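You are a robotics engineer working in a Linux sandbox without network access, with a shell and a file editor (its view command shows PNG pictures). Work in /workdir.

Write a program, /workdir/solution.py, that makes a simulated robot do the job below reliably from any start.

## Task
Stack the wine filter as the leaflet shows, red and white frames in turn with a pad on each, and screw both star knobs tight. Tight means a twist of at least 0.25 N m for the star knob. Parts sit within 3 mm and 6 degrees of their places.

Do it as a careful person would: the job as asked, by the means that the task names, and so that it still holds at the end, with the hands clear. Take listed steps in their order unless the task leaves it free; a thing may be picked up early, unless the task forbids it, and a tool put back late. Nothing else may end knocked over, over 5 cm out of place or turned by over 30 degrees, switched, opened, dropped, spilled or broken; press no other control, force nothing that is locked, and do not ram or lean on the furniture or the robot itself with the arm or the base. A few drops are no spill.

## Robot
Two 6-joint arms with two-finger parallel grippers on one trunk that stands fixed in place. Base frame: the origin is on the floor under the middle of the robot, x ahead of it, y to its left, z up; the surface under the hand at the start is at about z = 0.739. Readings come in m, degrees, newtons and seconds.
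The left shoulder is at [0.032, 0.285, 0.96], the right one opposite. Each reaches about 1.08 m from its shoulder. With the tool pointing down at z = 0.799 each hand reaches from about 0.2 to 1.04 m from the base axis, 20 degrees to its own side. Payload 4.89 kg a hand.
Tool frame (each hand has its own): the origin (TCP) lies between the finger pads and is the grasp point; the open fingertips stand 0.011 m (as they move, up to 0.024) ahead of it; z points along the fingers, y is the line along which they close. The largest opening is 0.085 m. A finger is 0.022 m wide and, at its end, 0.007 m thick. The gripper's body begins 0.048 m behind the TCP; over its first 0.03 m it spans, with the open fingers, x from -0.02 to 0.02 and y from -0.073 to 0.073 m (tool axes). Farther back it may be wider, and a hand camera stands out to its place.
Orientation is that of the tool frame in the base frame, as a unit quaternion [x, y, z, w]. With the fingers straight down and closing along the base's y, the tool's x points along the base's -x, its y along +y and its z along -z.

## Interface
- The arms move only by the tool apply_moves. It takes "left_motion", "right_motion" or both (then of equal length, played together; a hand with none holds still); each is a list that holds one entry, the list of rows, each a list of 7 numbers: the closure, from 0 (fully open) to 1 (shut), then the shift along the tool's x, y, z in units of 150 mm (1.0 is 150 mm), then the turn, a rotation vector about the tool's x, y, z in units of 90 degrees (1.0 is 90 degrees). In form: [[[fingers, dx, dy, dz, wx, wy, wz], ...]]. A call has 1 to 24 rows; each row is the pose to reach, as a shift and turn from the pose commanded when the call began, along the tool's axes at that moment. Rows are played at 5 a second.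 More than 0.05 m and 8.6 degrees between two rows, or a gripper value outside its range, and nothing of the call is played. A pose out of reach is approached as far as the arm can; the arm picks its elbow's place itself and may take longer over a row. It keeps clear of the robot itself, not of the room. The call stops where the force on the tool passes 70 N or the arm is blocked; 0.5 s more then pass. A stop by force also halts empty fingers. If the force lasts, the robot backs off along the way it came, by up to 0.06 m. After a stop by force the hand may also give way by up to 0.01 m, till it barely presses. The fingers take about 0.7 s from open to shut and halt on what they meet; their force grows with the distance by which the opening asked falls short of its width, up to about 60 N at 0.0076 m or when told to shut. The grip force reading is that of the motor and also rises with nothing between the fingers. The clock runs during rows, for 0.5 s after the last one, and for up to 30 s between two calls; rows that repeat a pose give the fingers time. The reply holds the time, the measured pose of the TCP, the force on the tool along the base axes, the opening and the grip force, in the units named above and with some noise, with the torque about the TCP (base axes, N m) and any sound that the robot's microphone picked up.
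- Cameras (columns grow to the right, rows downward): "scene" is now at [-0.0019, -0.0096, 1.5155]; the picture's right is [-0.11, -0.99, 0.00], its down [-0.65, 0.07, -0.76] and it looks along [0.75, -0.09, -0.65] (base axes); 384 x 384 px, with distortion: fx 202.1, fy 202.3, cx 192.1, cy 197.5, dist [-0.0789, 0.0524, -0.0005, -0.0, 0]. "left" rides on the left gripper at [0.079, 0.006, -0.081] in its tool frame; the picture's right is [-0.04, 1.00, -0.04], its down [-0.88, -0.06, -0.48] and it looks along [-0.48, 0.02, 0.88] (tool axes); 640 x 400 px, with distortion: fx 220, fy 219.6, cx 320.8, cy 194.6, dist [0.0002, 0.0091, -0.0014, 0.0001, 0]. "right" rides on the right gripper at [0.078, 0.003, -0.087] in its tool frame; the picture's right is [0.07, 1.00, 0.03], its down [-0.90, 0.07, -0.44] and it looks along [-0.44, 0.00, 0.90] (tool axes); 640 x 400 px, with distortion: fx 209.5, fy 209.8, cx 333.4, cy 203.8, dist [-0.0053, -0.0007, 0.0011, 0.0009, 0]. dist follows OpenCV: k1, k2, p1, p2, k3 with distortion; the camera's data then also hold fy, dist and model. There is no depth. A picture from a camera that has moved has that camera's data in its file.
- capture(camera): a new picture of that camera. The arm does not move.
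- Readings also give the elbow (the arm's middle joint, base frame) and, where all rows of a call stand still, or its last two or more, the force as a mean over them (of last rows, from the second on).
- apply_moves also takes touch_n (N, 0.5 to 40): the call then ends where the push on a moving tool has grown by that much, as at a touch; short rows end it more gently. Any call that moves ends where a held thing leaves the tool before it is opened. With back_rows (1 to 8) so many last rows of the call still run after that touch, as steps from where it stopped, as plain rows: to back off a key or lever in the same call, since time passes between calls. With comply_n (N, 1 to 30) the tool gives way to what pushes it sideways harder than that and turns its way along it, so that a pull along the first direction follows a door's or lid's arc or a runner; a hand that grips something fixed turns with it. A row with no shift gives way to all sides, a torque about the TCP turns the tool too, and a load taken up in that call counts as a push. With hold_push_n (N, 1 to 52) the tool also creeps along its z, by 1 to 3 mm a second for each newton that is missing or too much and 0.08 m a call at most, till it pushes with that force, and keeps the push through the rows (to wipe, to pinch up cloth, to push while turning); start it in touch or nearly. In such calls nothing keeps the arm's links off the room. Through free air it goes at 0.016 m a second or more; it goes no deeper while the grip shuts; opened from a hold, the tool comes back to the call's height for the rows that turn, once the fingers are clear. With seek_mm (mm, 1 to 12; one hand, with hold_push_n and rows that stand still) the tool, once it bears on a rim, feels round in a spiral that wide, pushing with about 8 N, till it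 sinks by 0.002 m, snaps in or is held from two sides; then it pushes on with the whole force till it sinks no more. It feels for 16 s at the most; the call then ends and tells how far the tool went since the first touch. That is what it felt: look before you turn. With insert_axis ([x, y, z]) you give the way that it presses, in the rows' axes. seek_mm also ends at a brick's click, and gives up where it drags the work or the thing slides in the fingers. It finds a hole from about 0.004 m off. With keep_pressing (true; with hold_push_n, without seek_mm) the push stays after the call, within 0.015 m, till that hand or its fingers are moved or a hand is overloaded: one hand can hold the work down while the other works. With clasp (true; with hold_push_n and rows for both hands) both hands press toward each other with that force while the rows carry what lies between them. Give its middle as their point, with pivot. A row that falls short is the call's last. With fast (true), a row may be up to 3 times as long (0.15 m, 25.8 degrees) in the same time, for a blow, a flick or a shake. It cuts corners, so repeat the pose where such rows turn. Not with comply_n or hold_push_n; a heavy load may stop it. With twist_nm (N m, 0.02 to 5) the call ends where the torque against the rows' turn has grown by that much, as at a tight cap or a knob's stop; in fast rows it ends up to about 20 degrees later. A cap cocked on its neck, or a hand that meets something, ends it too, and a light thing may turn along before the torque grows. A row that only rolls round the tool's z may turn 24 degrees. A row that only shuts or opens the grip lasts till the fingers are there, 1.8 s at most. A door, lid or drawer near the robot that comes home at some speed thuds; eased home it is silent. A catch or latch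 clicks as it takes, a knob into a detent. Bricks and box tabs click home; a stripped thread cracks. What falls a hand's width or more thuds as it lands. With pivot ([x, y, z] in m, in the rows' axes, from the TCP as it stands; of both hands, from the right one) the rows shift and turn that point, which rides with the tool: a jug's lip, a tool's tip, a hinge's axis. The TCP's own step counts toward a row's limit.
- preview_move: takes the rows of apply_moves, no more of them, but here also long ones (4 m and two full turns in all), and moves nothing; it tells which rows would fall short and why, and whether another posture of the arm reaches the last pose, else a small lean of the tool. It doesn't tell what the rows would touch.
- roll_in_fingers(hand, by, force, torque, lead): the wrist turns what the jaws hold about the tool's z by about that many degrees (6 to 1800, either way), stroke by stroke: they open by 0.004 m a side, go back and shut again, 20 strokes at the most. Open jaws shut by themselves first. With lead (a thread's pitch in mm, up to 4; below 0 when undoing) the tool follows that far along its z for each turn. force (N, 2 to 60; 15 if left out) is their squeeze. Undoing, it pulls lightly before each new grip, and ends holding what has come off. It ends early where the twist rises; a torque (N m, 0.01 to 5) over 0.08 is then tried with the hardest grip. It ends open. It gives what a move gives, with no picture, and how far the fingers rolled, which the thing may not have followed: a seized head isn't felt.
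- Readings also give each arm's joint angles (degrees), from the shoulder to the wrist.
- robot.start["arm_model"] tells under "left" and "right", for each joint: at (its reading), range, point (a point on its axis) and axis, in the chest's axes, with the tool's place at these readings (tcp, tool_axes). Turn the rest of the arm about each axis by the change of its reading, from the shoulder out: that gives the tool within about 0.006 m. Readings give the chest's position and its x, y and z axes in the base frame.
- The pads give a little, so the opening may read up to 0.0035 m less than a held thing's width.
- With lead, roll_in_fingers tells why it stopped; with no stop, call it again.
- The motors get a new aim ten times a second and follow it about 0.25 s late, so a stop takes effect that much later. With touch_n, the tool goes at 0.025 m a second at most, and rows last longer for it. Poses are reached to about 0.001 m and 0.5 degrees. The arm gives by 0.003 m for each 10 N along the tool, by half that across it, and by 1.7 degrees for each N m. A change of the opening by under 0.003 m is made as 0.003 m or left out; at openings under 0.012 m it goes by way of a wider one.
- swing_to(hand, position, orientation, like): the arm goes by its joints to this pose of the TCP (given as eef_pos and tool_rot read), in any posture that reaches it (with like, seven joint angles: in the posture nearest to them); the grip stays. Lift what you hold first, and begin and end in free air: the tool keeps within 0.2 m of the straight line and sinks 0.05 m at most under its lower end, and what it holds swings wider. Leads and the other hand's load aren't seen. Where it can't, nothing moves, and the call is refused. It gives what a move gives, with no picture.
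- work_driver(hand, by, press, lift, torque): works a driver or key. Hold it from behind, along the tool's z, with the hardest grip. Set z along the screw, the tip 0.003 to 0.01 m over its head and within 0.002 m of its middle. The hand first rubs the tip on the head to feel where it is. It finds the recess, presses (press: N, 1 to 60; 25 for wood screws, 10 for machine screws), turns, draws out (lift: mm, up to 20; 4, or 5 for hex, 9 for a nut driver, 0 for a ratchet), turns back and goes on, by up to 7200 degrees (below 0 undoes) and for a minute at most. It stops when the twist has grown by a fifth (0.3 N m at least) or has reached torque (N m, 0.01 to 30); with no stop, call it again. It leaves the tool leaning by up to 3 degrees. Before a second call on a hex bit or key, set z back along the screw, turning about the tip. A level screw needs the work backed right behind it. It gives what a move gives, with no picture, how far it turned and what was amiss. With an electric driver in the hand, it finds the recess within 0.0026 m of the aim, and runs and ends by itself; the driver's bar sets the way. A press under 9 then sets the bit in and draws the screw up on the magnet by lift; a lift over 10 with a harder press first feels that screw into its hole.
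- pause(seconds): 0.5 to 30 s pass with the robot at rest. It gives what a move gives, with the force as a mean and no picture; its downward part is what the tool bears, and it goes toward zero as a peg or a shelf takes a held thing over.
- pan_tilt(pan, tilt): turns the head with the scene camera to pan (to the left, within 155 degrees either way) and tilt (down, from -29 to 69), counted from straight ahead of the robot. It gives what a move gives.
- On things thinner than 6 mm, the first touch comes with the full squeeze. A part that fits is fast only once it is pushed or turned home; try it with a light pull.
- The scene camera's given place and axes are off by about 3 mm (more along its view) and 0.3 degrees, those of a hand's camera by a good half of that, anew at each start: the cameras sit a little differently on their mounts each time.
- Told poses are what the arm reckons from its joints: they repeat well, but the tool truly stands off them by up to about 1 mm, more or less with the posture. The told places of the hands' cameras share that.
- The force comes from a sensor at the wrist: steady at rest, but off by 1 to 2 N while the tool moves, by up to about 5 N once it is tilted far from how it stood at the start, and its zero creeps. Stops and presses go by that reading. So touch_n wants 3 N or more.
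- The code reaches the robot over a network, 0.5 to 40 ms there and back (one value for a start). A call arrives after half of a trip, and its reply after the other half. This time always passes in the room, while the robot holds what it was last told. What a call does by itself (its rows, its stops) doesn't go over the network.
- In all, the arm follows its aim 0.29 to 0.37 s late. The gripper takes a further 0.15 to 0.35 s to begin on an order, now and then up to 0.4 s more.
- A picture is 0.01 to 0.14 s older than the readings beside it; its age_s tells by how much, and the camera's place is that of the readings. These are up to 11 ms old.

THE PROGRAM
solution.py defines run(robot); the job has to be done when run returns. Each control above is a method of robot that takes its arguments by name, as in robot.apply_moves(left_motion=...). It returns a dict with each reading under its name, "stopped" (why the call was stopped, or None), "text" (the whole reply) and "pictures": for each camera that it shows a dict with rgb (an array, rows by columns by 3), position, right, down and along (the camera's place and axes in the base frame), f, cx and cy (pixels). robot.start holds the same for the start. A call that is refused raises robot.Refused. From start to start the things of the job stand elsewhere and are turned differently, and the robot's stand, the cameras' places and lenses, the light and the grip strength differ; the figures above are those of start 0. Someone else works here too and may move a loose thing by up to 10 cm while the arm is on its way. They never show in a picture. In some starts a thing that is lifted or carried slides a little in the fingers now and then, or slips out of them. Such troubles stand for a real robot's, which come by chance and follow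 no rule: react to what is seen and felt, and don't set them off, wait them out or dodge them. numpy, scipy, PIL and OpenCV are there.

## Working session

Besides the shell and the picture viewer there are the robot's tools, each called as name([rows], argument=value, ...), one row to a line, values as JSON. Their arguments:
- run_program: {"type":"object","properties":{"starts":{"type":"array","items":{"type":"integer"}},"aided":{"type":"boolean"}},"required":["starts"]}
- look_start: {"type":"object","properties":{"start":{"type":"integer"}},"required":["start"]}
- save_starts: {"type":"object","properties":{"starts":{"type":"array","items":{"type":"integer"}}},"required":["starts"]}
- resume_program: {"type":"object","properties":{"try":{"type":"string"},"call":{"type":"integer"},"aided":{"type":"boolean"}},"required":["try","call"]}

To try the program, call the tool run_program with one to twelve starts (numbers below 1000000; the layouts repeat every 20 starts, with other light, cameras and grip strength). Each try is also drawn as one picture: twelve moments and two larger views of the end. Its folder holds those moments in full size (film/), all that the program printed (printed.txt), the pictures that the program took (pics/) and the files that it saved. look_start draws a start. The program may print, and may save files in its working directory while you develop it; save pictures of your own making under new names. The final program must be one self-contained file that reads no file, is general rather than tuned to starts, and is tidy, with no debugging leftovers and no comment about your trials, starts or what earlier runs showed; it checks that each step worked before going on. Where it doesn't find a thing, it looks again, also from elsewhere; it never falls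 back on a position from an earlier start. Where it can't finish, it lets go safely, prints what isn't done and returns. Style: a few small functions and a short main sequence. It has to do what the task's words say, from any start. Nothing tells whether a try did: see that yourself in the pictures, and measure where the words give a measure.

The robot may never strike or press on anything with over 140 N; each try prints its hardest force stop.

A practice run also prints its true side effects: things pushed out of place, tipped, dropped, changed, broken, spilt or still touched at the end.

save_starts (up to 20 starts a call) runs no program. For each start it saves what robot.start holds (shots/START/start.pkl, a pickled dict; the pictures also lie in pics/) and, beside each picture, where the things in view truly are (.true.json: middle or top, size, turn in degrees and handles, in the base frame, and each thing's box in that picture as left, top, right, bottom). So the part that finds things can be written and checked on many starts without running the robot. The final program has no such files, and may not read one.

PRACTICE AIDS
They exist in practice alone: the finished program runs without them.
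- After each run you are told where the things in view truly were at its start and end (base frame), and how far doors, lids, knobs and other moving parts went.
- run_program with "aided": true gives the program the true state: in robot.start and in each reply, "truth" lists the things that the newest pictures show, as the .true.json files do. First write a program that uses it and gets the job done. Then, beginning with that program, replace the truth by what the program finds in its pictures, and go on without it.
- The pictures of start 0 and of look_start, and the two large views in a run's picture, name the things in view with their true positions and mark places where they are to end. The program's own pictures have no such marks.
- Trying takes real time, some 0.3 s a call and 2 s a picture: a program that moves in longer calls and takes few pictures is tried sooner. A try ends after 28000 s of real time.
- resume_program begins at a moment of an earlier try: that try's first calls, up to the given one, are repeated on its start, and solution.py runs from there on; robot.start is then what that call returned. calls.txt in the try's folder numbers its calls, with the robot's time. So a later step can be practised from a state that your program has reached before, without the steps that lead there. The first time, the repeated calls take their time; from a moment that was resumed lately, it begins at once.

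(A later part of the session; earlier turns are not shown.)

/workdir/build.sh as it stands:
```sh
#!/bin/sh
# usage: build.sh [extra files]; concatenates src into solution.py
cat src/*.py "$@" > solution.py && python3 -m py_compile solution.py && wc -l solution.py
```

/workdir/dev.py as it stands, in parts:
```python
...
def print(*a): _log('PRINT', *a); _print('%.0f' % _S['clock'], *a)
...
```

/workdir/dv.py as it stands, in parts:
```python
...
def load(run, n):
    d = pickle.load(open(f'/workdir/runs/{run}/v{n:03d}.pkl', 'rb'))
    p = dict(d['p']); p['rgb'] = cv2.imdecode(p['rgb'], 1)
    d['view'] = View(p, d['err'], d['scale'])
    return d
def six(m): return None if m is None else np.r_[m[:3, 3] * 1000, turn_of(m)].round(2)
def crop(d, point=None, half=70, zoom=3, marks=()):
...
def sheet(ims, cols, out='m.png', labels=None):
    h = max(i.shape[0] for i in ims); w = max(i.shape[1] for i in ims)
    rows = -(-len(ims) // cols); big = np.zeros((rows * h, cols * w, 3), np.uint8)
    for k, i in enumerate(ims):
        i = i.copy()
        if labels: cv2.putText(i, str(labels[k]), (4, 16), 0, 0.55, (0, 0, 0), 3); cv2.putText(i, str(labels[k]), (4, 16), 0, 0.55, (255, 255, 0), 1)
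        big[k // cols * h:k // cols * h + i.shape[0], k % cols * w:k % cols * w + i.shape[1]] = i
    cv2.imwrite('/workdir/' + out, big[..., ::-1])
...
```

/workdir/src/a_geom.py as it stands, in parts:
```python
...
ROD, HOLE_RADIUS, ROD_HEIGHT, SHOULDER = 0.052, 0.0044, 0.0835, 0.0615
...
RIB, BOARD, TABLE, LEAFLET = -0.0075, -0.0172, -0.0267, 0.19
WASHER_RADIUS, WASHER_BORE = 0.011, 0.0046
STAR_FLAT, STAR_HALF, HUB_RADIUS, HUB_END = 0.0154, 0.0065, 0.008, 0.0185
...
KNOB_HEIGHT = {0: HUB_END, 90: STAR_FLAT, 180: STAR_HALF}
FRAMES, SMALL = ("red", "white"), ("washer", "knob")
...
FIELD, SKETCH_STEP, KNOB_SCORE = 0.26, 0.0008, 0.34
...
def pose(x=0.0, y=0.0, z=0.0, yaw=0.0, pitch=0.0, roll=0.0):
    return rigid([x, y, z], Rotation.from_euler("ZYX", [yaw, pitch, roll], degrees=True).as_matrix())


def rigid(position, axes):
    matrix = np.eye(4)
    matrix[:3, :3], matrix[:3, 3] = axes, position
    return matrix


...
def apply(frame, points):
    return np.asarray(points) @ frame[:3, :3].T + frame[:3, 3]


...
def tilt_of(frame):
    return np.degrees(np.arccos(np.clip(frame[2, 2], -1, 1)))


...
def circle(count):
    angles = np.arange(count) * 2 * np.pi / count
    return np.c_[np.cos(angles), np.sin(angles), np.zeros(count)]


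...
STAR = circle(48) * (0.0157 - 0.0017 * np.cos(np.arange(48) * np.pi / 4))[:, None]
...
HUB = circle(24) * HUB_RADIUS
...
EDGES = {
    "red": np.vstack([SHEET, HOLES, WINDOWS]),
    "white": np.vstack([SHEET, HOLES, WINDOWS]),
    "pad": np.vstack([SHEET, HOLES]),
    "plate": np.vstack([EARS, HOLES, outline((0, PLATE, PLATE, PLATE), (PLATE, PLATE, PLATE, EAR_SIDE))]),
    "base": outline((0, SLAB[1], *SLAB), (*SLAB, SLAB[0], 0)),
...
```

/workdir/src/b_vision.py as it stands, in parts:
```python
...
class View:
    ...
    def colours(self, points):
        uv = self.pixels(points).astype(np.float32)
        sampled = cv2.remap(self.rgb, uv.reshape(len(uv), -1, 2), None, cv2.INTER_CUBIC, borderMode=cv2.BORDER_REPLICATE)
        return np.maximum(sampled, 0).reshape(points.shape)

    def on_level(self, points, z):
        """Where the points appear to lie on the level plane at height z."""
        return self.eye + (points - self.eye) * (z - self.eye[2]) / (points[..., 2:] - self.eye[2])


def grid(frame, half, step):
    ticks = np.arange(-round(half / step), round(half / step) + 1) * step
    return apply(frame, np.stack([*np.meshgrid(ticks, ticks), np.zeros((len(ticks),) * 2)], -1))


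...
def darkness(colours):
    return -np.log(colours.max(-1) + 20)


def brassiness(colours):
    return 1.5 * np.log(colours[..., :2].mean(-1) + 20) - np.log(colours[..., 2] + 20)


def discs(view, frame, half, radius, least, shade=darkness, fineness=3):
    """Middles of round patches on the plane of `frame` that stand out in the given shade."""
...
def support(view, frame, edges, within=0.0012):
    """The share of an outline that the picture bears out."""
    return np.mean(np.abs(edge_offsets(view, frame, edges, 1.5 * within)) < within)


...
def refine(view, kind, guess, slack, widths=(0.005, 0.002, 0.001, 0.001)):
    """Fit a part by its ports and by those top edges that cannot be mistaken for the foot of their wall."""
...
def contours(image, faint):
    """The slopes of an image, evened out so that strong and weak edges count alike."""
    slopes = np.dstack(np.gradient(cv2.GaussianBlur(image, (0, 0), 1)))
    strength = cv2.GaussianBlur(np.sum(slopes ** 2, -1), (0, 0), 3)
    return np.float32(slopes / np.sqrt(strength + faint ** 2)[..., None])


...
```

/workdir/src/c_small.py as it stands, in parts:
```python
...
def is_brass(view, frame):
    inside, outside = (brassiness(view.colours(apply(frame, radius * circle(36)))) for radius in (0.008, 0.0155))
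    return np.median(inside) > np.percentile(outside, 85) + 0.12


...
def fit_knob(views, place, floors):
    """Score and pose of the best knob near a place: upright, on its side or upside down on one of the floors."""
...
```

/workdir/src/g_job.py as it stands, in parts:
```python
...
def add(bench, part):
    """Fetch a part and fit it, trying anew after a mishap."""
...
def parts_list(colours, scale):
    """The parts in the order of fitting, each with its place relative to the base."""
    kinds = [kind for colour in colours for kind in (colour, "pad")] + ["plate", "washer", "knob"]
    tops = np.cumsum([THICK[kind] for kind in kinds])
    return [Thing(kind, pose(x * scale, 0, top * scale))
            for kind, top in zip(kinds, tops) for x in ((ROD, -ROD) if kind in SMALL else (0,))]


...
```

```bash
cd /workdir; cat src/b_vision.py; cat dv.py; cat lg.sh; cat sm.py; ls runs | tail -20
```

```text
# ---------------------------------------------------------------- seeing

class View:
    """A picture, with its camera corrected by `error`: shift, turn, focal length and centre."""

    def __init__(self, picture, error, scale):
        self.picture, self.scale = picture, scale
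        self.told = rigid(picture["position"], np.column_stack([picture[k] for k in ("right", "down", "along")]))
        self.rgb = np.asarray(picture["rgb"], np.float32)
        self.grain = np.median(np.abs(cv2.Laplacian(self.rgb[..., 1], -1)))
        self.correct(error)

    def correct(self, error):
        self.pose = self.told @ nudge(error)
        self.eye = self.pose[:3, 3]
        self.focal = np.array([self.picture["f"], self.picture["fy"]]) * (1 + error[6])
        self.centre = np.array([self.picture["cx"], self.picture["cy"]]) + error[7:9]

    def pixels(self, points):
        local = (points - self.eye) @ self.pose[:3, :3]
        x, y = np.moveaxis(np.clip(local[..., :2] / np.maximum(local[..., 2:], 1e-6), -2.5, 2.5), -1, 0)
        k1, k2, p1, p2, k3 = self.picture["dist"]
        r2 = np.minimum(x * x + y * y, 3.5)
        gain = 1 + r2 * (k1 + r2 * (k2 + r2 * k3))
        bent = [x * gain + 2 * p1 * x * y + p2 * (r2 + 2 * x * x), y * gain + p1 * (r2 + 2 * y * y) + 2 * p2 * x * y]
        return np.stack(bent, -1) * self.focal + self.centre

    def shows(self, points, margin=4):
        uv = self.pixels(points)
        return np.all((uv > margin) & (uv < np.array(self.rgb.shape[1::-1]) - 1 - margin), -1)

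    def colours(self, points):
        uv = self.pixels(points).astype(np.float32)
        sampled = cv2.remap(self.rgb, uv.reshape(len(uv), -1, 2), None, cv2.INTER_CUBIC, borderMode=cv2.BORDER_REPLICATE)
        return np.maximum(sampled, 0).reshape(points.shape)

    def on_level(self, points, z):
        """Where the points appear to lie on the level plane at height z."""
        return self.eye + (points - self.eye) * (z - self.eye[2]) / (points[..., 2:] - self.eye[2])


def grid(frame, half, step):
    ticks = np.arange(-round(half / step), round(half / step) + 1) * step
    return apply(frame, np.stack([*np.meshgrid(ticks, ticks), np.zeros((len(ticks),) * 2)], -1))


def summit(before, top, after):
    return 0.5 * (before - after) / np.minimum(before + after - 2 * top, -1e-9)


def peaks(score, points, least):
    """Places and values of the local maxima of a score over a grid, best first."""
    tops = (score > least) & (score == ndimage.maximum_filter(score, 7))
    j, i = np.array(np.nonzero(tops[1:-1, 1:-1])) + 1
    across = summit(score[j, i - 1], score[j, i], score[j, i + 1])[:, None] * (points[0, 1] - points[0, 0])
    along = summit(score[j - 1, i], score[j, i], score[j + 1, i])[:, None] * (points[1, 0] - points[0, 0])
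    order = np.argsort(-score[j, i])
    return (points[j, i] + across + along)[order], score[j, i][order]


def darkness(colours):
    return -np.log(colours.max(-1) + 20)


def brassiness(colours):
    return 1.5 * np.log(colours[..., :2].mean(-1) + 20) - np.log(colours[..., 2] + 20)


def discs(view, frame, half, radius, least, shade=darkness, fineness=3):
    """Middles of round patches on the plane of `frame` that stand out in the given shade."""
    points = grid(frame, half + 1.6 * radius, radius / fineness)
    reach = norm(grid(pose(), 1.6 * radius, radius / fineness), axis=-1) / radius
    window = (reach <= 1.6) / np.sum(reach <= 1.6)
    model = np.clip(3 * (1 - reach), -0.5, 0.5)
    model -= np.sum(model * window)
    model /= np.sqrt(np.sum(model ** 2 * window))
    image = shade(view.colours(points))
    image -= image.mean()
    spread = cv2.filter2D(image ** 2, -1, window) - cv2.filter2D(image, -1, window) ** 2
    score = cv2.filter2D(image, -1, model * window) / np.sqrt(np.abs(spread) + 0.03 ** 2) * view.shows(points)
    inner = slice(len(reach) // 2, -(len(reach) // 2))
    return peaks(score[inner, inner], points[inner, inner], least)[0]


def edge_offsets(view, frame, edges, width):
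    """How far along its normal each outline point has a clear edge; NaN where it has none."""
    steps = np.arange(-width - 0.001, width + 0.00101, 0.00025)
    points, normals = edges[:, 0] * view.scale, edges[:, 1]
    lines = points[:, None] + steps[:, None] * normals[:, None]
    aside = np.cross(normals, [0, 0, 0.0008])[:, None]
    colours = np.mean([view.colours(apply(frame, lines + k * aside)) for k in (-1, 0, 1)], 0)
    slope = norm(ndimage.gaussian_filter1d(colours, 1.5, axis=1, order=1), axis=2)
    crest = (slope == ndimage.maximum_filter1d(slope, 5, axis=1)) & (np.abs(steps) <= width)
    crest &= slope > np.maximum(0.8 + 0.2 * view.grain, 2 * np.percentile(slope, 20, axis=1, keepdims=True))
    best = np.argmax(crest * slope * np.exp(-(steps / width) ** 2), 1)
    rows = np.arange(len(best))
    offsets = steps[best] + 0.00025 * summit(*(slope[rows, best + k] for k in (-1, 0, 1)))
    return np.where(crest.any(1) & view.shows(apply(frame, points)), offsets, np.nan)


def support(view, frame, edges, within=0.0012):
    """The share of an outline that the picture bears out."""
    return np.mean(np.abs(edge_offsets(view, frame, edges, 1.5 * within)) < within)


def ports(view, frame, width):
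    """The dark corner ports found near their places: their numbers and their pixels."""
    found = {k: discs(view, frame @ pose(*port * view.scale), width, PORT_RADIUS, 0.8, fineness=10)
             for k, port in enumerate(PORTS)}
    numbers = [k for k in found if len(found[k])]
    return numbers, view.pixels(np.reshape([found[k][0] for k in numbers], (-1, 3)))


def solve(view, guess, slack, dots, seen, rims=np.zeros((0, 3)), lines=np.zeros((0, 3))):
    """The pose near a guess that lays dots on their pixels and rim points on their lines in the picture."""
    def misfit(x):
        frame = guess @ nudge(x * slack)
        off_line = np.sum(view.pixels(apply(frame, rims)) * lines[:, :2], 1) - lines[:, 2]
        off_dot = (view.pixels(apply(frame, dots)) - seen).ravel()
        return np.r_[np.arcsinh(off_line / 0.4), 8 * np.arcsinh(off_dot), x]

    return guess @ nudge(least_squares(misfit, np.zeros(6), method="lm", max_nfev=400).x * slack)


def refine(view, kind, guess, slack, widths=(0.005, 0.002, 0.001, 0.001)):
    """Fit a part by its ports and by those top edges that cannot be mistaken for the foot of their wall."""
    frame, edges = guess, EDGES[kind]
    for width in widths:
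        sight = apply(inv(frame), view.eye) - edges[:, 0] * view.scale
        wall = np.sum(sight * edges[:, 1], 1) / sight[:, 2] * THICK[kind]
        offsets = edge_offsets(view, frame, edges, width)
        clear = np.isfinite(offsets) & ((wall < 0.0004) | (wall > 0.002 + 1.2 * width))
        rims, normals = edges[clear, 0] * view.scale, edges[clear, 1]
        found = rims + offsets[clear, None] * normals
        here = view.pixels(apply(frame, found))
        across = (view.pixels(apply(frame, found + np.cross(normals, [0, 0, 0.001]))) - here)[:, ::-1] * [1, -1]
        across /= norm(across, axis=1, keepdims=True)
        numbers, seen = ports(view, frame, width + 0.001) if kind in FRAMES + ("pad",) else ([], np.zeros((0, 2)))
        frame = solve(view, guess, np.array(slack), PORTS[numbers] * view.scale, seen,
                      rims, np.c_[across, np.sum(across * here, 1)])
    return frame


def squares(view, ground, half=FIELD):
    """Poses of all squares of four ports, each in both of its directions."""
    spots = discs(view, ground, half, PORT_RADIUS, 0.7)[:120]
    tree, known = cKDTree(spots), set()
    for a, b in tree.query_pairs(3.5 * PORT):
        middle, arm = (spots[a] + spots[b]) / 2, (spots[a] - spots[b]) / 2
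        side = np.cross([0, 0, 1], arm)
        misses, (c, d) = tree.query([middle + side, middle - side])
        if norm(arm) < 1.2 * PORT or misses.max() > 0.012 or frozenset((a, b, c, d)) in known:
            continue
        known.add(frozenset((a, b, c, d)))
        seen, dots = view.pixels(spots[[a, c, b, d]]), PORTS * view.scale
        frame = solve(view, pose(*middle, yaw_of(arm) - 45), np.array([0.03] * 3 + [8] * 3), dots, seen)
        if np.abs(view.pixels(apply(frame, dots)) - seen).max() < 0.7 and tilt_of(frame) < 35:
            yield frame, frame @ pose(yaw=90)


def contours(image, faint):
    """The slopes of an image, evened out so that strong and weak edges count alike."""
    slopes = np.dstack(np.gradient(cv2.GaussianBlur(image, (0, 0), 1)))
    strength = cv2.GaussianBlur(np.sum(slopes ** 2, -1), (0, 0), 3)
    return np.float32(slopes / np.sqrt(strength + faint ** 2)[..., None])


def plate_shapes(view, ground):
    """Rough poses of whatever has the outline of the pressure plate, the likeliest first."""
    points, yaws, scores = grid(ground, FIELD, 0.002), np.arange(0, 180, 4), []
    slants = np.complex64(contours(darkness(view.colours(points)), 0.01) @ [1j, 1]) ** 2
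    for yaw in yaws:
        places, normals = apply(pose(yaw=yaw), EDGES["plate"]).swapaxes(0, 1)[..., :2]
        kernel = np.zeros((75, 75), np.complex64)
        kernel[tuple(np.round(places * view.scale / 0.002 + 37).astype(int).T[::-1])] = (normals @ [1, 1j]) ** 2
        scores.append(sum(cv2.filter2D(part(slants), -1, part(kernel)) for part in (np.real, np.imag)) / len(places))
    spots = peaks(np.max(scores, 0) * view.shows(points), points, 0.4)[0][:10]
    nearest = cKDTree(points.reshape(-1, 3)).query(spots)[1]
    return [rigid(spot, ground[:3, :3]) @ pose(yaw=yaw) for spot, yaw in zip(spots, yaws[np.argmax(scores, 0).flat[nearest]])]


def rim_colour(view, frame):
    return np.median(view.colours(apply(frame, view.scale * (SHEET[:, 0] - 0.004 * SHEET[:, 1]))), 0)


def find_plate(view, guesses, least=0.75):
    """The pressure plate is the one sheet with neither ports nor windows."""
    for guess in guesses:
        frame = refine(view, "plate", guess, [0.01] * 3 + [3] * 3)
        red, _, blue = rim_colour(view, frame)
        if (support(view, frame, SHEET) > least and support(view, frame, WINDOWS) < 0.5
                and len(ports(view, frame, 0.003)[0]) < 2 and red < 1.5 * blue):
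            return [Thing("plate", frame)]
    return []


def find_sheets(view, ground):
    """Frames and pads, known by their four ports."""
    things = []
    for both in squares(view, ground):
        frame = max(both, key=lambda f: support(view, f, EARS))
        red, green, _ = rim_colour(view, frame)
        if support(view, frame, EARS) > 0.3 and support(view, frame, SHEET) > 0.45:
            kind = "red" if red > 1.5 * green else "white" if support(view, frame, WINDOWS) > 0.6 else "pad"
            things.append(Thing(kind, frame))
    return things
# dev helpers: load views saved by dev.py
import glob, pickle, sys
for f in sorted(glob.glob('/workdir/src/*.py')): exec(open(f).read())
np.set_printoptions(suppress=True, linewidth=200, precision=2)
def load(run, n):
    d = pickle.load(open(f'/workdir/runs/{run}/v{n:03d}.pkl', 'rb'))
    p = dict(d['p']); p['rgb'] = cv2.imdecode(p['rgb'], 1)
    d['view'] = View(p, d['err'], d['scale'])
    return d
def six(m): return None if m is None else np.r_[m[:3, 3] * 1000, turn_of(m)].round(2)
def crop(d, point=None, half=70, zoom=3, marks=()):
    v = d['view']; im = np.uint8(v.rgb)
    if point is None:
        return cv2.resize(im, None, fx=zoom, fy=zoom, interpolation=cv2.INTER_CUBIC)
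    c = np.round(v.pixels(np.asarray(point)))
    im = cv2.getRectSubPix(im, (2 * half + 1, 2 * half + 1), tuple(map(float, c)))
    im = cv2.resize(im, None, fx=zoom, fy=zoom, interpolation=cv2.INTER_CUBIC)
    for pts, col in marks:
        for u in v.pixels(np.asarray(pts)):
            cv2.circle(im, tuple(np.int32(np.round(((u - c + half + 0.5) * zoom - 0.5) * 8))), 8, col, -1, cv2.LINE_AA, 3)
    return im
def sheet(ims, cols, out='m.png', labels=None):
    h = max(i.shape[0] for i in ims); w = max(i.shape[1] for i in ims)
    rows = -(-len(ims) // cols); big = np.zeros((rows * h, cols * w, 3), np.uint8)
    for k, i in enumerate(ims):
        i = i.copy()
        if labels: cv2.putText(i, str(labels[k]), (4, 16), 0, 0.55, (0, 0, 0), 3); cv2.putText(i, str(labels[k]), (4, 16), 0, 0.55, (255, 255, 0), 1)
        big[k // cols * h:k // cols * h + i.shape[0], k % cols * w:k % cols * w + i.shape[1]] = i
    cv2.imwrite('/workdir/' + out, big[..., ::-1])
if __name__ == '__main__':
    # dv.py run mode(full|base|tip) cols zoom n n n
    run, mode, cols, zoom = sys.argv[1], sys.argv[2], int(sys.argv[3]), float(sys.argv[4])
    ns = [int(a) for a in sys.argv[5:]]; ims = []
    for n in ns:
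        d = load(run, n)
        ims.append(crop(d, None if mode == 'full' else apply(d['base'], [0, 0, 0.05]) if mode == 'base' else apply(d['tcp'], [0, 0, 0.02]), 110 if mode == 'base' else 60, zoom))
    sheet(ims, cols, labels=ns)
#!/bin/sh
# lg.sh RUN from to
awk -v a=$2 -v b=$3 '$1>=a && $1<=b' runs/$1/log.txt | grep -v "\['thread_on'\]  " | sed -E "s/\] \[[^]]*\] F/] F/; s/ +/ /g; s/; the commanded.*//" | cut -c1-160
# summary of dev logs: sm.py 014
import sys, glob, re
for d in sorted(glob.glob(f'/workdir/runs/{sys.argv[1]}*')):
    out = []; cur = None
    for l in open(d + '/log.txt'):
        m = re.search(r'add> ===== (\d+) (\w+)', l)
        if m: out.append(' ' + m.group(2)[:2] + ':')
        elif 'retighten>' in l: out.append(' re:')
        elif ' calibrate v' in l: out.append(l.split()[3][0] + re.search(r'scale (\S+)', l).group(1)[:5])
        elif ' survey v' in l: out.append('S')
        elif "['thread_on'] TOUCH" in l: out.append('t')
        elif "['put_down'] " in l: out.append('R')
        elif ' stir ' in l: out.append('s')
        elif "['feel_top']" in l: out.append('f')
        elif 'SHORT' in l: out.append('!')
        elif 'ROLL' in l: out.append('o')
        elif ' wrench ' in l: out.append('W' if float(l.split()[-1]) > 0.32 else 'w')
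        elif re.search(r'examine .* None', l): out.append('?')
        elif 'PRINT' in l: out.append('{%s %s}' % (l.split()[0], l.split(':', 1)[1].strip()[:38]))
        elif 'CRASH' in l or 'LOGERR' in l: out.append('CRASH')
        elif ' END ' in l: out.append(' END ' + l.split()[0])
    print(d.split('/')[-1], ''.join(out))
019_start63
019_start64
019_start76
020_start63
021_start63
022_start63
023_start65
023_start66
023_start67
023_start68
023_start69
023_start70
023_start71
023_start72
023_start73
023_start74
023_start77
023_start79
024_start79
025_start63
```

```bash
cd /workdir; ./build.sh; python3 sm.py 023; grep -n "add> =====\|see_fitted\|find_barbs\|calibrate v" runs/023_start68/log.txt | cut -c1-220 | tail -50
```

```text
1154 solution.py
023_start65 r1.006S re:{144.5 it left the fingers}?R{216.7 it left the fingers}s pa:{282.8 it left the fingers} wh: pa: re:Ss pa: wh: pa:s pl: wa: wa: kn:ttttooowowoWf kn:??RttooowowoWf re:W re:W END 1603.7
023_start66 l0.970S re:s pa: wh:R{248.6 the grasp missed}?R pa: re: pa: wh:S pa: pl: wa: wa: kn:tttttoowowowoWf kn:?tttooWf re:W re:W END 1396.6
023_start67 l1.051S re: pa: wh: pa:t re: pa: wh:Rs pa:R{497.4 the grasp missed}?S pl: wa:t wa: kn:ooowowoWf kn:??ooowoWf re:W re:W END 1393.1
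023_start68 r0.993S re: pa:ttts wh:s pa:tts re:{319.4 the grasp missed}?R pa:tts wh:s pa:ttts pl: wa:tttt wa:SS{784.0 no loose washer is to be seen. Not don} END 789.3
023_start69 r1.037S re:R pa: wh:s pa: re:R pa: wh: pa: pl: wa: wa: kn:RtooowowoWf kn:ooowoWf re:W re:W END 1320.9
023_start70 r1.044S re: pa: wh: pa: re:R pa:s wh:R pa: pl: wa: wa: kn:tttttttttttooowowoWf kn:tooowowoWf re:W re:W END 1303.5
023_start71 l0.991S re: pa: wh:R pa:{300.0 it left the fingers} re: pa: wh:R pa:s pl: wa: wa: kn:tooowowoWf kn:ttttttttttttttttoooWf re:W re:W END 1436.7
023_start72 l0.983S re: pa: wh: pa: re: pa: wh:R pa: pl:? wa: wa:t kn:ooowowowo!W!f kn:??S??S?{1119.8 no loose star knob is to be seen. Not } END 1127.2
023_start73 l1.047S re: pa: wh:R pa: re: pa: wh:R{452.2 the grasp missed}? pa: pl: wa: wa: kn:tooowowowoWf kn:tooowowoWf re:W re:W END 1525.4
023_start74 l0.973S re: pa: wh: pa: re: pa: wh:R pa: pl: wa: wa: kn:tooowowoWf kn:?ttttooowowoWf re:wowowowowowowowowow{1726.6 a knob does not get tight. Not done: t} END 1733.5
023_start77 l0.996S re:s pa: wh: pa: re: pa: wh:R pa:R pl: wa: wa:t kn:tooowoWf kn:ttoooWf re:W re:W END 1255.4
023_start79 l0.985S re: pa: wh:R pa: re: pa: wh:R pa:Rt pl: wa: wa: kn:tooowowoWf kn:tooowowoWf re:W re:W END 1386.8
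4:  38.4  calibrate v7 right [ 655.32 -103.46  769.7    -0.     -0.    -98.46] scale 0.9933 [-0.37 -0.27  1.12 -0.03  0.13  0.18  0.1  -0.49 -0.34] [-0.73 -0.91  1.9   0.01  0.02 -0.06  0.04  0.04  0.13]
7:  96.0  add> ===== 0 red cpu 23
21: 140.7     find_barbs v24 [-0.7   0.25  0.29]
22: 142.4     find_barbs v25 [0.33 0.58 0.1 ]
23: 144.2     find_barbs v26 [ 0.07 -0.65 -0.21]
24: 144.2    see_fitted v26 [ 0.71 -0.41  0.18 -0.15 -0.36 -0.43]
25: 144.2  add> ===== 1 pad cpu 30
53: 200.9     find_barbs v33 [ 0.16 -0.51 -0.18]
54: 200.9    see_fitted v33 [ 0.32 -0.57  0.05 -0.15  0.27  0.  ]
55: 200.9  add> ===== 2 white cpu 37
71: 246.6     find_barbs v37 [ 0.05 -0.55 -0.19]
72: 246.6    see_fitted v37 [ 0.73 -0.17 -0.08 -0.28  0.21 -0.11]
73: 246.6  add> ===== 3 pad cpu 42
97: 298.8     find_barbs v43 [-0.06 -0.77 -0.15]
98: 298.8    see_fitted v43 [ 0.54 -0.28 -0.18 -0.14  0.15 -0.49]
99: 298.8  add> ===== 4 red cpu 48
105: 329.5     find_barbs v45 [ 0.02 -0.47 -0.18]
106: 329.5    see_fitted v45 [  0.51   0.03 -11.69   0.04   0.03  -0.53]
126: 410.4     find_barbs v51 [-0.06 -0.66 -0.18]
127: 410.4    see_fitted v51 [ 0.34 -0.45 -0.35 -0.4   0.09  0.21]
128: 410.4  add> ===== 5 pad cpu 63
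152: 460.5     find_barbs v57 [ 0.06 -0.76 -0.26]
153: 462.2     find_barbs v58 [-0.08  0.76  0.23]
154: 464.0     find_barbs v59 [ 0.14 -0.53 -0.19]
155: 464.0    see_fitted v59 [ 1.11 -0.04 -0.34  0.19  0.02 -0.47]
156: 464.0  add> ===== 6 white cpu 69
172: 508.7     find_barbs v63 [ 0.03 -0.66 -0.17]
173: 508.7    see_fitted v63 [ 0.83 -0.05 -0.24 -0.06  0.2  -0.17]
174: 508.7  add> ===== 7 pad cpu 74
202: 573.8     find_barbs v70 [ 0.01 -0.76 -0.18]
203: 573.8    see_fitted v70 [-0.33 -0.85 -0.63 -0.16 -0.05 -0.04]
204: 573.8  add> ===== 8 plate cpu 80
216: 599.0     find_barbs v74 [ 0.08 -0.51 -0.19]
217: 599.0    see_fitted v74 [-0.15  0.49 -0.95  0.8  -0.17 -0.19]
218: 599.0  add> ===== 9 washer cpu 83
246: 647.1     find_barbs v84 [ 0.06 -0.39 -0.18]
247: 647.1    see_fitted v84 [ 0.32 -0.11  0.    0.    0.    0.  ]
248: 647.1  add> ===== 10 washer cpu 89
260: 676.4     find_barbs v90 [ 0.03 -0.63 -0.27]
261: 676.4    see_fitted v90 None
```

```bash
cd /workdir; cat > t40.py <<'E'
from dv import *
ims=[]
for n,x in ((84,ROD),(90,-ROD)):
    d=load('023_start68',n); v=d['view']; s=d['scale']
    parts=parts_list(2*FRAMES,s); p=parts[9 if x>0 else 10]; seat=d['base']@p.pose
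    spots=discs(v,seat,0.01,WASHER_RADIUS,0.3,brassiness,6)
    print(n,[apply(inv(seat),q)*1000 for q in spots])
    for spot in list(spots)+[seat[:3,3]]:
        f=refine(v,'washer',rigid(spot,seat[:3,:3]),[0.005,0.005,0,0,0,0],(0.003,0.001))
        ins,out=(brassiness(v.colours(apply(f,r*circle(36)))) for r in (0.008,0.0155))
        print(six(inv(seat)@f),support(v,f,EDGES['washer']),is_brass(v,f),np.median(ins),np.percentile(out,85),np.median(out))
    ims.append(crop(d,apply(d['base'],[0,0,0.05]),120,3,[(apply(seat,EDGES['washer'][::2,0]*s),(0,255,0))]))
sheet(ims,2)
E
python3 t40.py
```

```text
84 [array([ 0.22, -0.51,  0.  ])]
[ 0.32 -0.11  0.    0.    0.    0.  ] 0.9642857142857143 True 3.5862694 2.7743454 2.7069423
[ 0.27 -0.13  0.    0.    0.    0.  ] 0.9464285714285714 True 3.5855455 2.7744536 2.7054067
90 [array([-0.67, -0.45,  0.  ])]
[-0.4 -0.1  0.   0.   0.   0. ] 0.9107142857142857 False 2.9334226 2.816974 2.7990975
[-0.39 -0.1   0.    0.    0.    0.  ] 0.9107142857142857 False 2.9334226 2.816974 2.7990975
```

View /workdir/m.png

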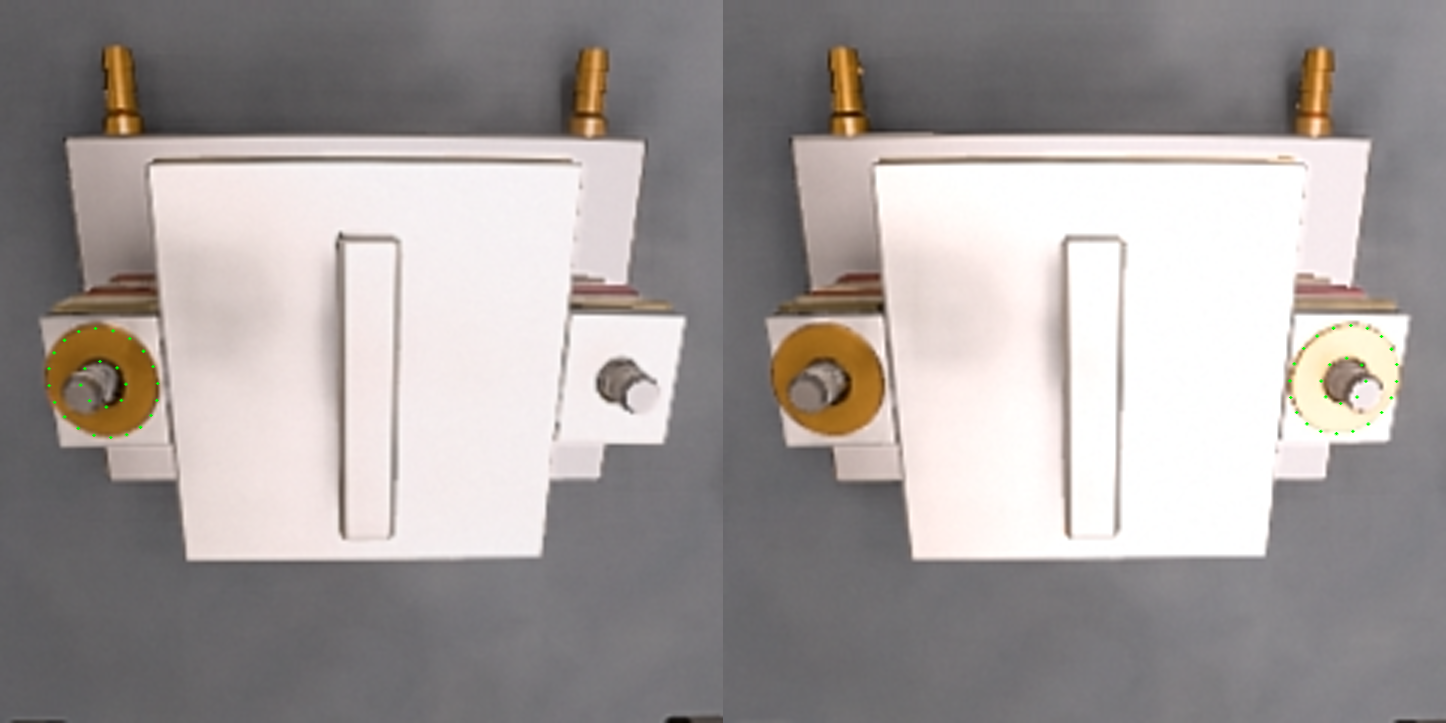

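```bash
cd /workdir; grep -n "add> =====\|see_fitted\|find_barbs\|calibrate v\|examine\|survey" runs/023_start72/log.txt | cut -c1-200 | tail -22; ls runs/023_start72 | grep -v pkl; grep -i knob runs/023_start72/*.txt | grep -v log.txt | head
```

```text
152: 499.6    see_fitted v58 [-0.63  0.65 -2.39  0.83  0.39  0.07]
153: 499.6  add> ===== 9 washer cpu 69
154: 506.6   examine v61 washer [-131.3   40.4   -7.4    0.     0.     0. ] -> [-131.    40.2   -7.3    0.     0.     0. ]
165: 531.0     find_barbs v64 [-0.38  0.34  0.15]
166: 531.0    see_fitted v64 [-0.87 -0.67  0.    0.    0.    0.  ]
167: 531.0  add> ===== 10 washer cpu 73
168: 536.8   examine v67 washer [127.2  42.8  -7.4   0.    0.    0. ] -> [127.1  42.9  -6.5   0.    0.    0. ]
183: 566.0     find_barbs v71 [-0.3   0.36  0.02]
184: 566.0    see_fitted v71 [-0.29  0.06  0.    0.    0.    0.  ]
185: 566.0  add> ===== 11 knob cpu 78
186: 573.0   examine v74 knob [-132.   -71.7    1.3    0.     0.   128.9] -> [-131.3  -72.7    1.3    0.     0.   130.9]
293: 956.2    find_barbs v77 [ 3.51 -1.38 -4.58]
294: 957.9    find_barbs v78 [0.1  0.71 0.16]
295: 959.6    find_barbs v79 [-0.28 -0.74 -0.26]
298: 964.8  add> ===== 12 knob cpu 84
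299: 973.2   examine v82 knob [-183.6 -108.    -1.8    3.9 -125.5 -125.5] -> None
300: 981.6   examine v85 knob [106.1 -58.9  -8.1   0.    0.  133.6] -> None
301:1035.4   survey v97 ['knob', 'knob'] bare 9
302:1044.3   examine v100 knob [100.6 -57.8  -8.1   0.    0.  133.6] -> None
303:1058.6   examine v103 knob [376.5 -64.8  -1.8  67.6  71.9  71.9] -> None
304:1110.8   survey v115 ['knob'] bare 13
305:1119.8   examine v118 knob [102.5 -59.5  -8.1   0.    0.  135.6] -> None
calls.txt
film
film.png
log.txt
pics
printed.txt
solution.py
runs/023_start72/printed.txt:1120 Stopped: no loose star knob is to be seen. Not done: star knob, the last tightening of both knobs.
```

```bash
cd /workdir; cat > t41.py <<'E'
from dv import *
ds=[load('023_start72',n) for n in (83,84,85)]
views=[d['view'] for d in ds]; base=ds[0]['base']; s=ds[0]['scale']
place=apply(base,[0.104,-0.059,-0.0081]); floors=[base[2,3]+z*s for z in (TABLE,BOARD)]
for vs in (views,views[:1],views[1:2],views[2:]):
    sc,f=fit_knob(vs,place,floors); print(sc,six(inv(base)@f))
sheet([crop(d,place,60,4) for d in ds],3)
E
python3 t41.py; python3 dv.py 023_start72 full 1 1.5 76 >/dev/null; cp m.png m2.png; python3 t41.py
```

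```text
0.31025296 [ 99.14 -58.84   1.28   0.     0.   131.57]
0.6266156 [104.58 -57.31  -8.06   0.     0.   133.57]
0.3358804 [116.79 -58.11 -11.11  41.33 101.22 101.22]
0.23644091 [106.7  -61.06 -11.11  48.02 -95.12 -95.12]
0.31025296 [ 99.14 -58.84   1.28   0.     0.   131.57]
0.6266156 [104.58 -57.31  -8.06   0.     0.   133.57]
0.3358804 [116.79 -58.11 -11.11  41.33 101.22 101.22]
0.23644091 [106.7  -61.06 -11.11  48.02 -95.12 -95.12]
```

View /workdir/m.png

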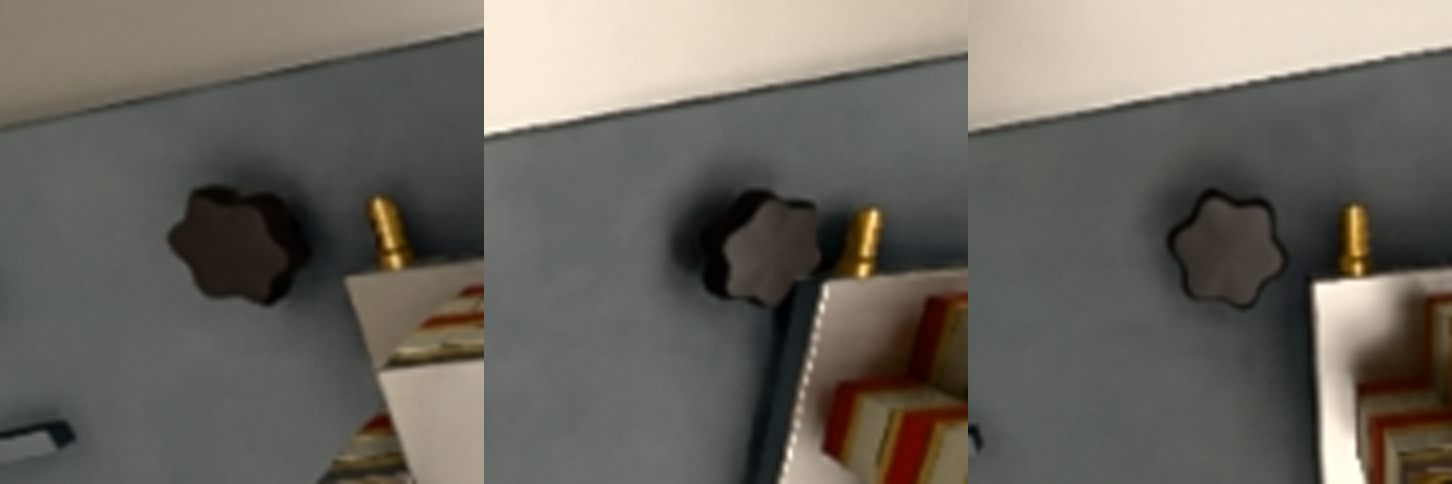

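```bash
cd /workdir; nproc; cat > t42.py <<'E'
from dv import *
import re, os
from multiprocessing import Pool
cv2.setNumThreads(1)
def knob_sketch2(view, knob, sheen):
    image, face = np.zeros((91, 91), np.uint8), 240 - sheen * abs(knob[2, 2])
    layers = [(z, STAR, 255) for z in np.linspace(-0.002, STAR_HALF - 0.0015, 10)]
    layers += [(z, STAR * (1.1 + 80 * z), face) for z in np.linspace(-STAR_HALF, -0.0025, 6)]
    layers += [(z, HUB, 255) for z in np.linspace(-HUB_END + 0.0005, -STAR_HALF - 0.0005, 15)]
    layers += [(STAR_HALF - 0.0007, 0.92 * STAR, face), (-HUB_END, HUB, face), (-HUB_END - 0.0001, 0.45 * HUB, 255)]
    towards = apply(inv(knob), view.eye)[2]
    for z, shape, value in sorted(layers, key=lambda layer: layer[0] * towards):
        points = view.on_level(apply(knob, (shape + [0, 0, z]) * view.scale), knob[2, 3]) - knob[:3, 3]
        cv2.fillPoly(image, [np.int32(np.round(16 * (points[:, :2] / SKETCH_STEP + 45)))], value, shift=4)
    return image.astype(np.float32)
def fit2(views, place, floors, sheens):
    patch = grid(pose(*place), 0.07, SKETCH_STEP)
    images = [contours(darkness(view.colours(patch)), 0.04) for view in views]
    def match(yaw, roll):
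        knob = pose(*place, yaw, roll=roll)
        heights = np.add(floors, KNOB_HEIGHT[roll] * views[0].scale)
        spots = np.vstack([grid(pose(*place[:2], z), 0.02, SKETCH_STEP) for z in heights])
        score = 0
        for view, image in zip(views, images):
            fits = np.max([cv2.matchTemplate(image, contours(knob_sketch2(view, knob, s), 20), cv2.TM_CCOEFF_NORMED) for s in sheens],0)
            lookup = (view.on_level(spots, place[2]) - patch[0, 0])[..., :2] / SKETCH_STEP - 45
            score += cv2.remap(fits, np.float32(lookup), None, cv2.INTER_LINEAR) / len(views)
        return score.max(), yaw, roll, pose(*spots.reshape(-1, 3)[score.argmax()], yaw, roll=roll)
    trials = [(yaw, roll) for roll in KNOB_HEIGHT for yaw in range(0, 360 if roll == 90 else 60, 12)]
    _, yaw, roll, _ = max(itertools.starmap(match, trials), key=first)
    score, _, _, knob = max((match(yaw + change, roll) for change in range(-8, 9, 2)), key=first)
    return score, knob
jobs=[]
for d in sorted(glob.glob('runs/01[4-9]*')+glob.glob('runs/023*')):
    if not os.path.exists(d+'/log.txt'): continue
    for l in open(d+'/log.txt'):
        m=re.search(r'examine v(\d+) knob \[([^\]]*)\] -> (.*)',l)
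        if m and os.path.exists(d+'/v%03d.pkl'%int(m.group(1))):
            ok=m.group(3).strip()!='None'
            p=np.array((m.group(3).strip('[] \n') if ok else m.group(2)).split(),float)[:3]/1000
            jobs.append((d[5:],int(m.group(1)),p,ok))
def f(j):
    run,n,p,ok=j
    ds=[load(run,k) for k in (n-2,n-1,n)]; views=[d['view'] for d in ds]; base=ds[0]['base']; s=ds[0]['scale']
    place=apply(base,p); floors=[base[2,3]+z*s for z in (TABLE,BOARD)]
    out=[fit2(views,place,floors,sh) for sh in ((90,),(90,220))]
    im=crop(ds[-1],place,30,2)
    return run,n,ok,[(o[0],six(inv(base)@o[1])[:3],tilt_of(o[1])) for o in out],im
if __name__=='__main__':
    R=Pool().map(f,jobs); pickle.dump(R,open('t42.pkl','wb'))
    print(len(R))
    R.sort(key=lambda r:r[3][1][0])
    for r in R:
        a,b=r[3]
        if b[0]>0.27 and (b[0]<0.55 or norm(a[1]-b[1])>1.5 or abs(a[2]-b[2])>1): print(r[0],r[1],r[2],'%.2f %.2f'%(a[0],b[0]),'d %.1f'%norm(a[1]-b[1]),round(a[2]),round(b[2]))
    sel=[r for r in R if r[3][1][0]>0.25][:48]
    sheet([r[4] for r in sel],12,labels=['%.2f %.2f'%(r[3][0][0],r[3][1][0]) for r in sel])
E
time python3 t42.py
```

```text
2
81
023_start66 100 False 0.28 0.28 d 0.0 90 90
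023_start65 104 False 0.28 0.28 d 0.0 90 90
019_start64 104 False 0.30 0.30 d 0.0 90 90
023_start67 99 False 0.30 0.30 d 0.0 90 90
014_start42 118 True 0.40 0.40 d 0.0 90 90
023_start67 96 False 0.30 0.40 d 0.8 0 0
014_start42 115 True 0.40 0.40 d 0.0 90 90
023_start72 85 False 0.30 0.40 d 0.8 0 0
023_start72 118 False 0.31 0.41 d 0.8 0 0
023_start72 100 False 0.30 0.41 d 0.0 0 0
014_start42 112 True 0.41 0.41 d 0.0 90 90
019_start64 83 True 0.44 0.44 d 0.0 180 180
023_start79 75 True 0.42 0.46 d 0.0 0 0
023_start79 83 True 0.52 0.52 d 0.0 0 0
023_start74 74 True 0.50 0.53 d 0.0 0 0
023_start71 75 True 0.50 0.55 d 0.0 0 0
real	1m9.417s
user	2m5.879s
sys	0m0.400s
```

View /workdir/m.png

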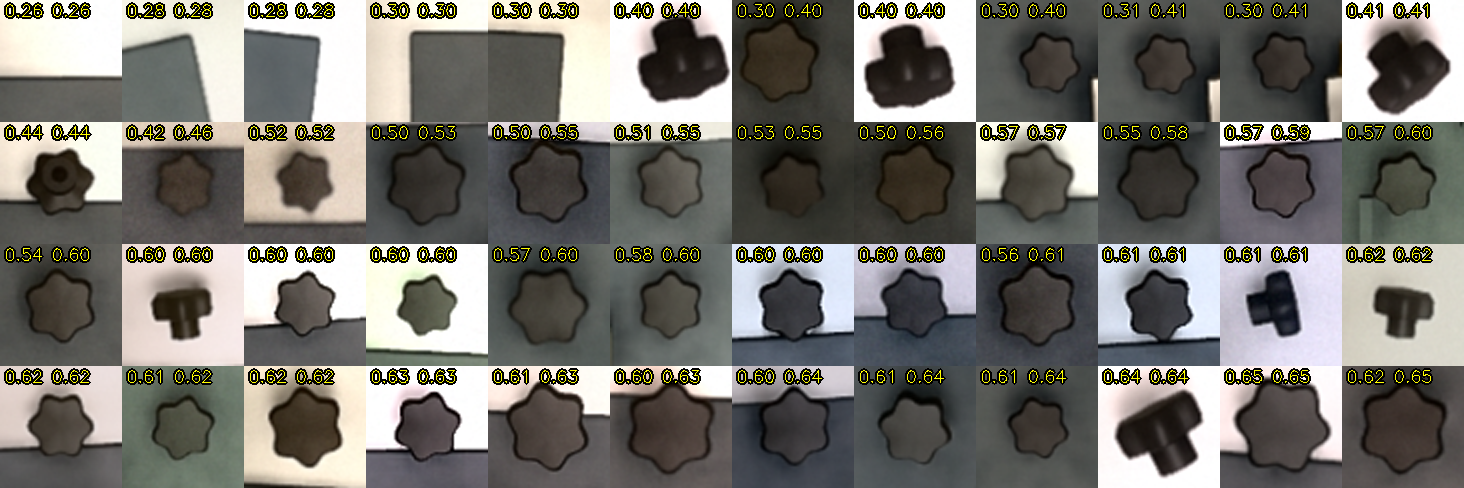

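```bash
cd /workdir; sed -e 's/image, face = np.zeros((91, 91), np.uint8), 240 - sheen \* abs(knob\[2, 2\])/image, face = np.full((91, 91), sheen[0], np.uint8), 240 - sheen[1] * abs(knob[2, 2])/' -e 's/for sh in ((90,),(90,220))/for sh in ([(0,90)],[(0,90),(130,180)],[(0,90),(170,90)],[(0,90),(150,220)])/' -e "s/a,b=r\[3\]/a,b=r[3][:2]/" -e "s/'%.2f %.2f'%(a\[0\],b\[0\])/['%.2f'%o[0] for o in r[3]]/" t42.py > t43.py; time python3 t43.py
```

```text
81
023_start66 100 False ['0.28', '0.28', '0.28', '0.28'] d 0.0 90 90
023_start65 104 False ['0.28', '0.28', '0.28', '0.28'] d 0.0 90 90
019_start64 104 False ['0.30', '0.30', '0.30', '0.30'] d 0.0 90 90
023_start67 99 False ['0.30', '0.30', '0.30', '0.30'] d 0.0 90 90
014_start42 118 True ['0.40', '0.40', '0.40', '0.40'] d 0.0 90 90
014_start42 115 True ['0.40', '0.40', '0.40', '0.40'] d 0.0 90 90
014_start42 112 True ['0.41', '0.41', '0.43', '0.42'] d 0.0 90 90
023_start67 96 False ['0.30', '0.43', '0.42', '0.44'] d 0.8 0 0
019_start64 83 True ['0.44', '0.44', '0.44', '0.44'] d 0.0 180 180
023_start79 75 True ['0.42', '0.46', '0.46', '0.45'] d 0.0 0 0
023_start72 85 False ['0.30', '0.47', '0.45', '0.48'] d 0.8 0 0
023_start72 118 False ['0.31', '0.47', '0.45', '0.48'] d 0.8 0 0
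023_start72 100 False ['0.30', '0.47', '0.46', '0.48'] d 0.0 0 0
023_start74 74 True ['0.50', '0.50', '0.51', '0.50'] d 0.0 0 0
023_start79 83 True ['0.52', '0.52', '0.52', '0.52'] d 0.0 0 0
023_start71 75 True ['0.50', '0.53', '0.54', '0.51'] d 0.0 0 0
023_start69 83 True ['0.51', '0.53', '0.54', '0.51'] d 0.8 0 0
019_start64 107 True ['0.53', '0.54', '0.55', '0.53'] d 0.0 0 0
real	2m37.442s
user	4m46.903s
sys	0m0.371s
```

```bash
cd /workdir; grep -h "calibrate v" runs/023*/log.txt runs/019*/log.txt runs/014*/log.txt | cut -c1-100
```

```text
  56.5  calibrate v8 right [ 791.44 -171.13  769.3    -0.     -0.   -104.54] scale 1.0067 [-0.03 -1.
  46.8  calibrate v7 left [691.66 168.59 769.7    0.     0.   -79.33] scale 0.9701 [-1.72 -0.81 -0.4
  50.4  calibrate v7 left [706.9  119.78 772.1    0.     0.   -84.97] scale 1.0517 [ 0.42 -2.14  3.2
  38.4  calibrate v7 right [ 655.32 -103.46  769.7    -0.     -0.    -98.46] scale 0.9933 [-0.37 -0.
  55.0  calibrate v8 right [ 757.87 -168.5   764.9    -0.     -0.   -104.08] scale 1.0373 [ 0.74  0.
  41.9  calibrate v7 right [641.58 -14.03 776.1   -0.    -0.   -93.36] scale 1.0447 [ 0.   -1.09 -1.
  45.9  calibrate v7 left [775.12  44.04 766.7    0.     0.   -83.86] scale 0.9913 [-0.61 -2.78 -0.5
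  44.3  calibrate v7 left [716.54  15.46 769.8   -0.    -0.   -92.89] scale 0.9835 [-0.37 -1.48 -3.8
  51.8  calibrate v7 left [693.04  98.19 771.2    0.     0.   -81.87] scale 1.0470 [-0.66 -0.53  0.5
  59.9  calibrate v9 left [649.51  57.8  770.9    0.     0.   -88.63] scale 0.9732 [-0.68 -1.88 -1.6
  46.8  calibrate v7 left [755.58  23.37 768.2   -0.    -0.   -90.23] scale 0.9965 [-0.36 -2.27 -2.6
  46.0  calibrate v7 left [765.14  36.81 765.     0.     0.   -81.27] scale 0.9857 [-1.05 -0.24 -2.4
  45.3  calibrate v7 left [637.69  16.58 770.5    0.     0.   -84.19] scale 1.0009 [-0.13 -0.47 -2.6
  63.6  calibrate v9 left [746.73 191.89 764.8    0.     0.   -81.4 ] scale 1.0129 [ 1.63 -1.69 -3.6
  55.8  calibrate v8 right [760.12 -75.04 766.5   -0.    -0.   -99.  ] scale 1.0208 [-1.39 -0.73 -1.
  55.7  calibrate v8 right [ 812.   -138.99  763.5    -0.     -0.    -93.85] scale 1.0399 [ 1.54 -2.
  45.4  calibrate v7 left [637.88  15.84 770.5    0.     0.   -84.13] scale 0.9986 [-0.08 -1.92  0.1
  63.2  calibrate v9 left [746.46 191.36 764.4    0.     0.   -81.35] scale 1.0128 [-1.08 -0.94 -2.8
  41.3  calibrate v7 right [ 757.87 -168.23  765.6    -0.     -0.   -103.92] scale 1.0389 [ 1.18 -1.
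```

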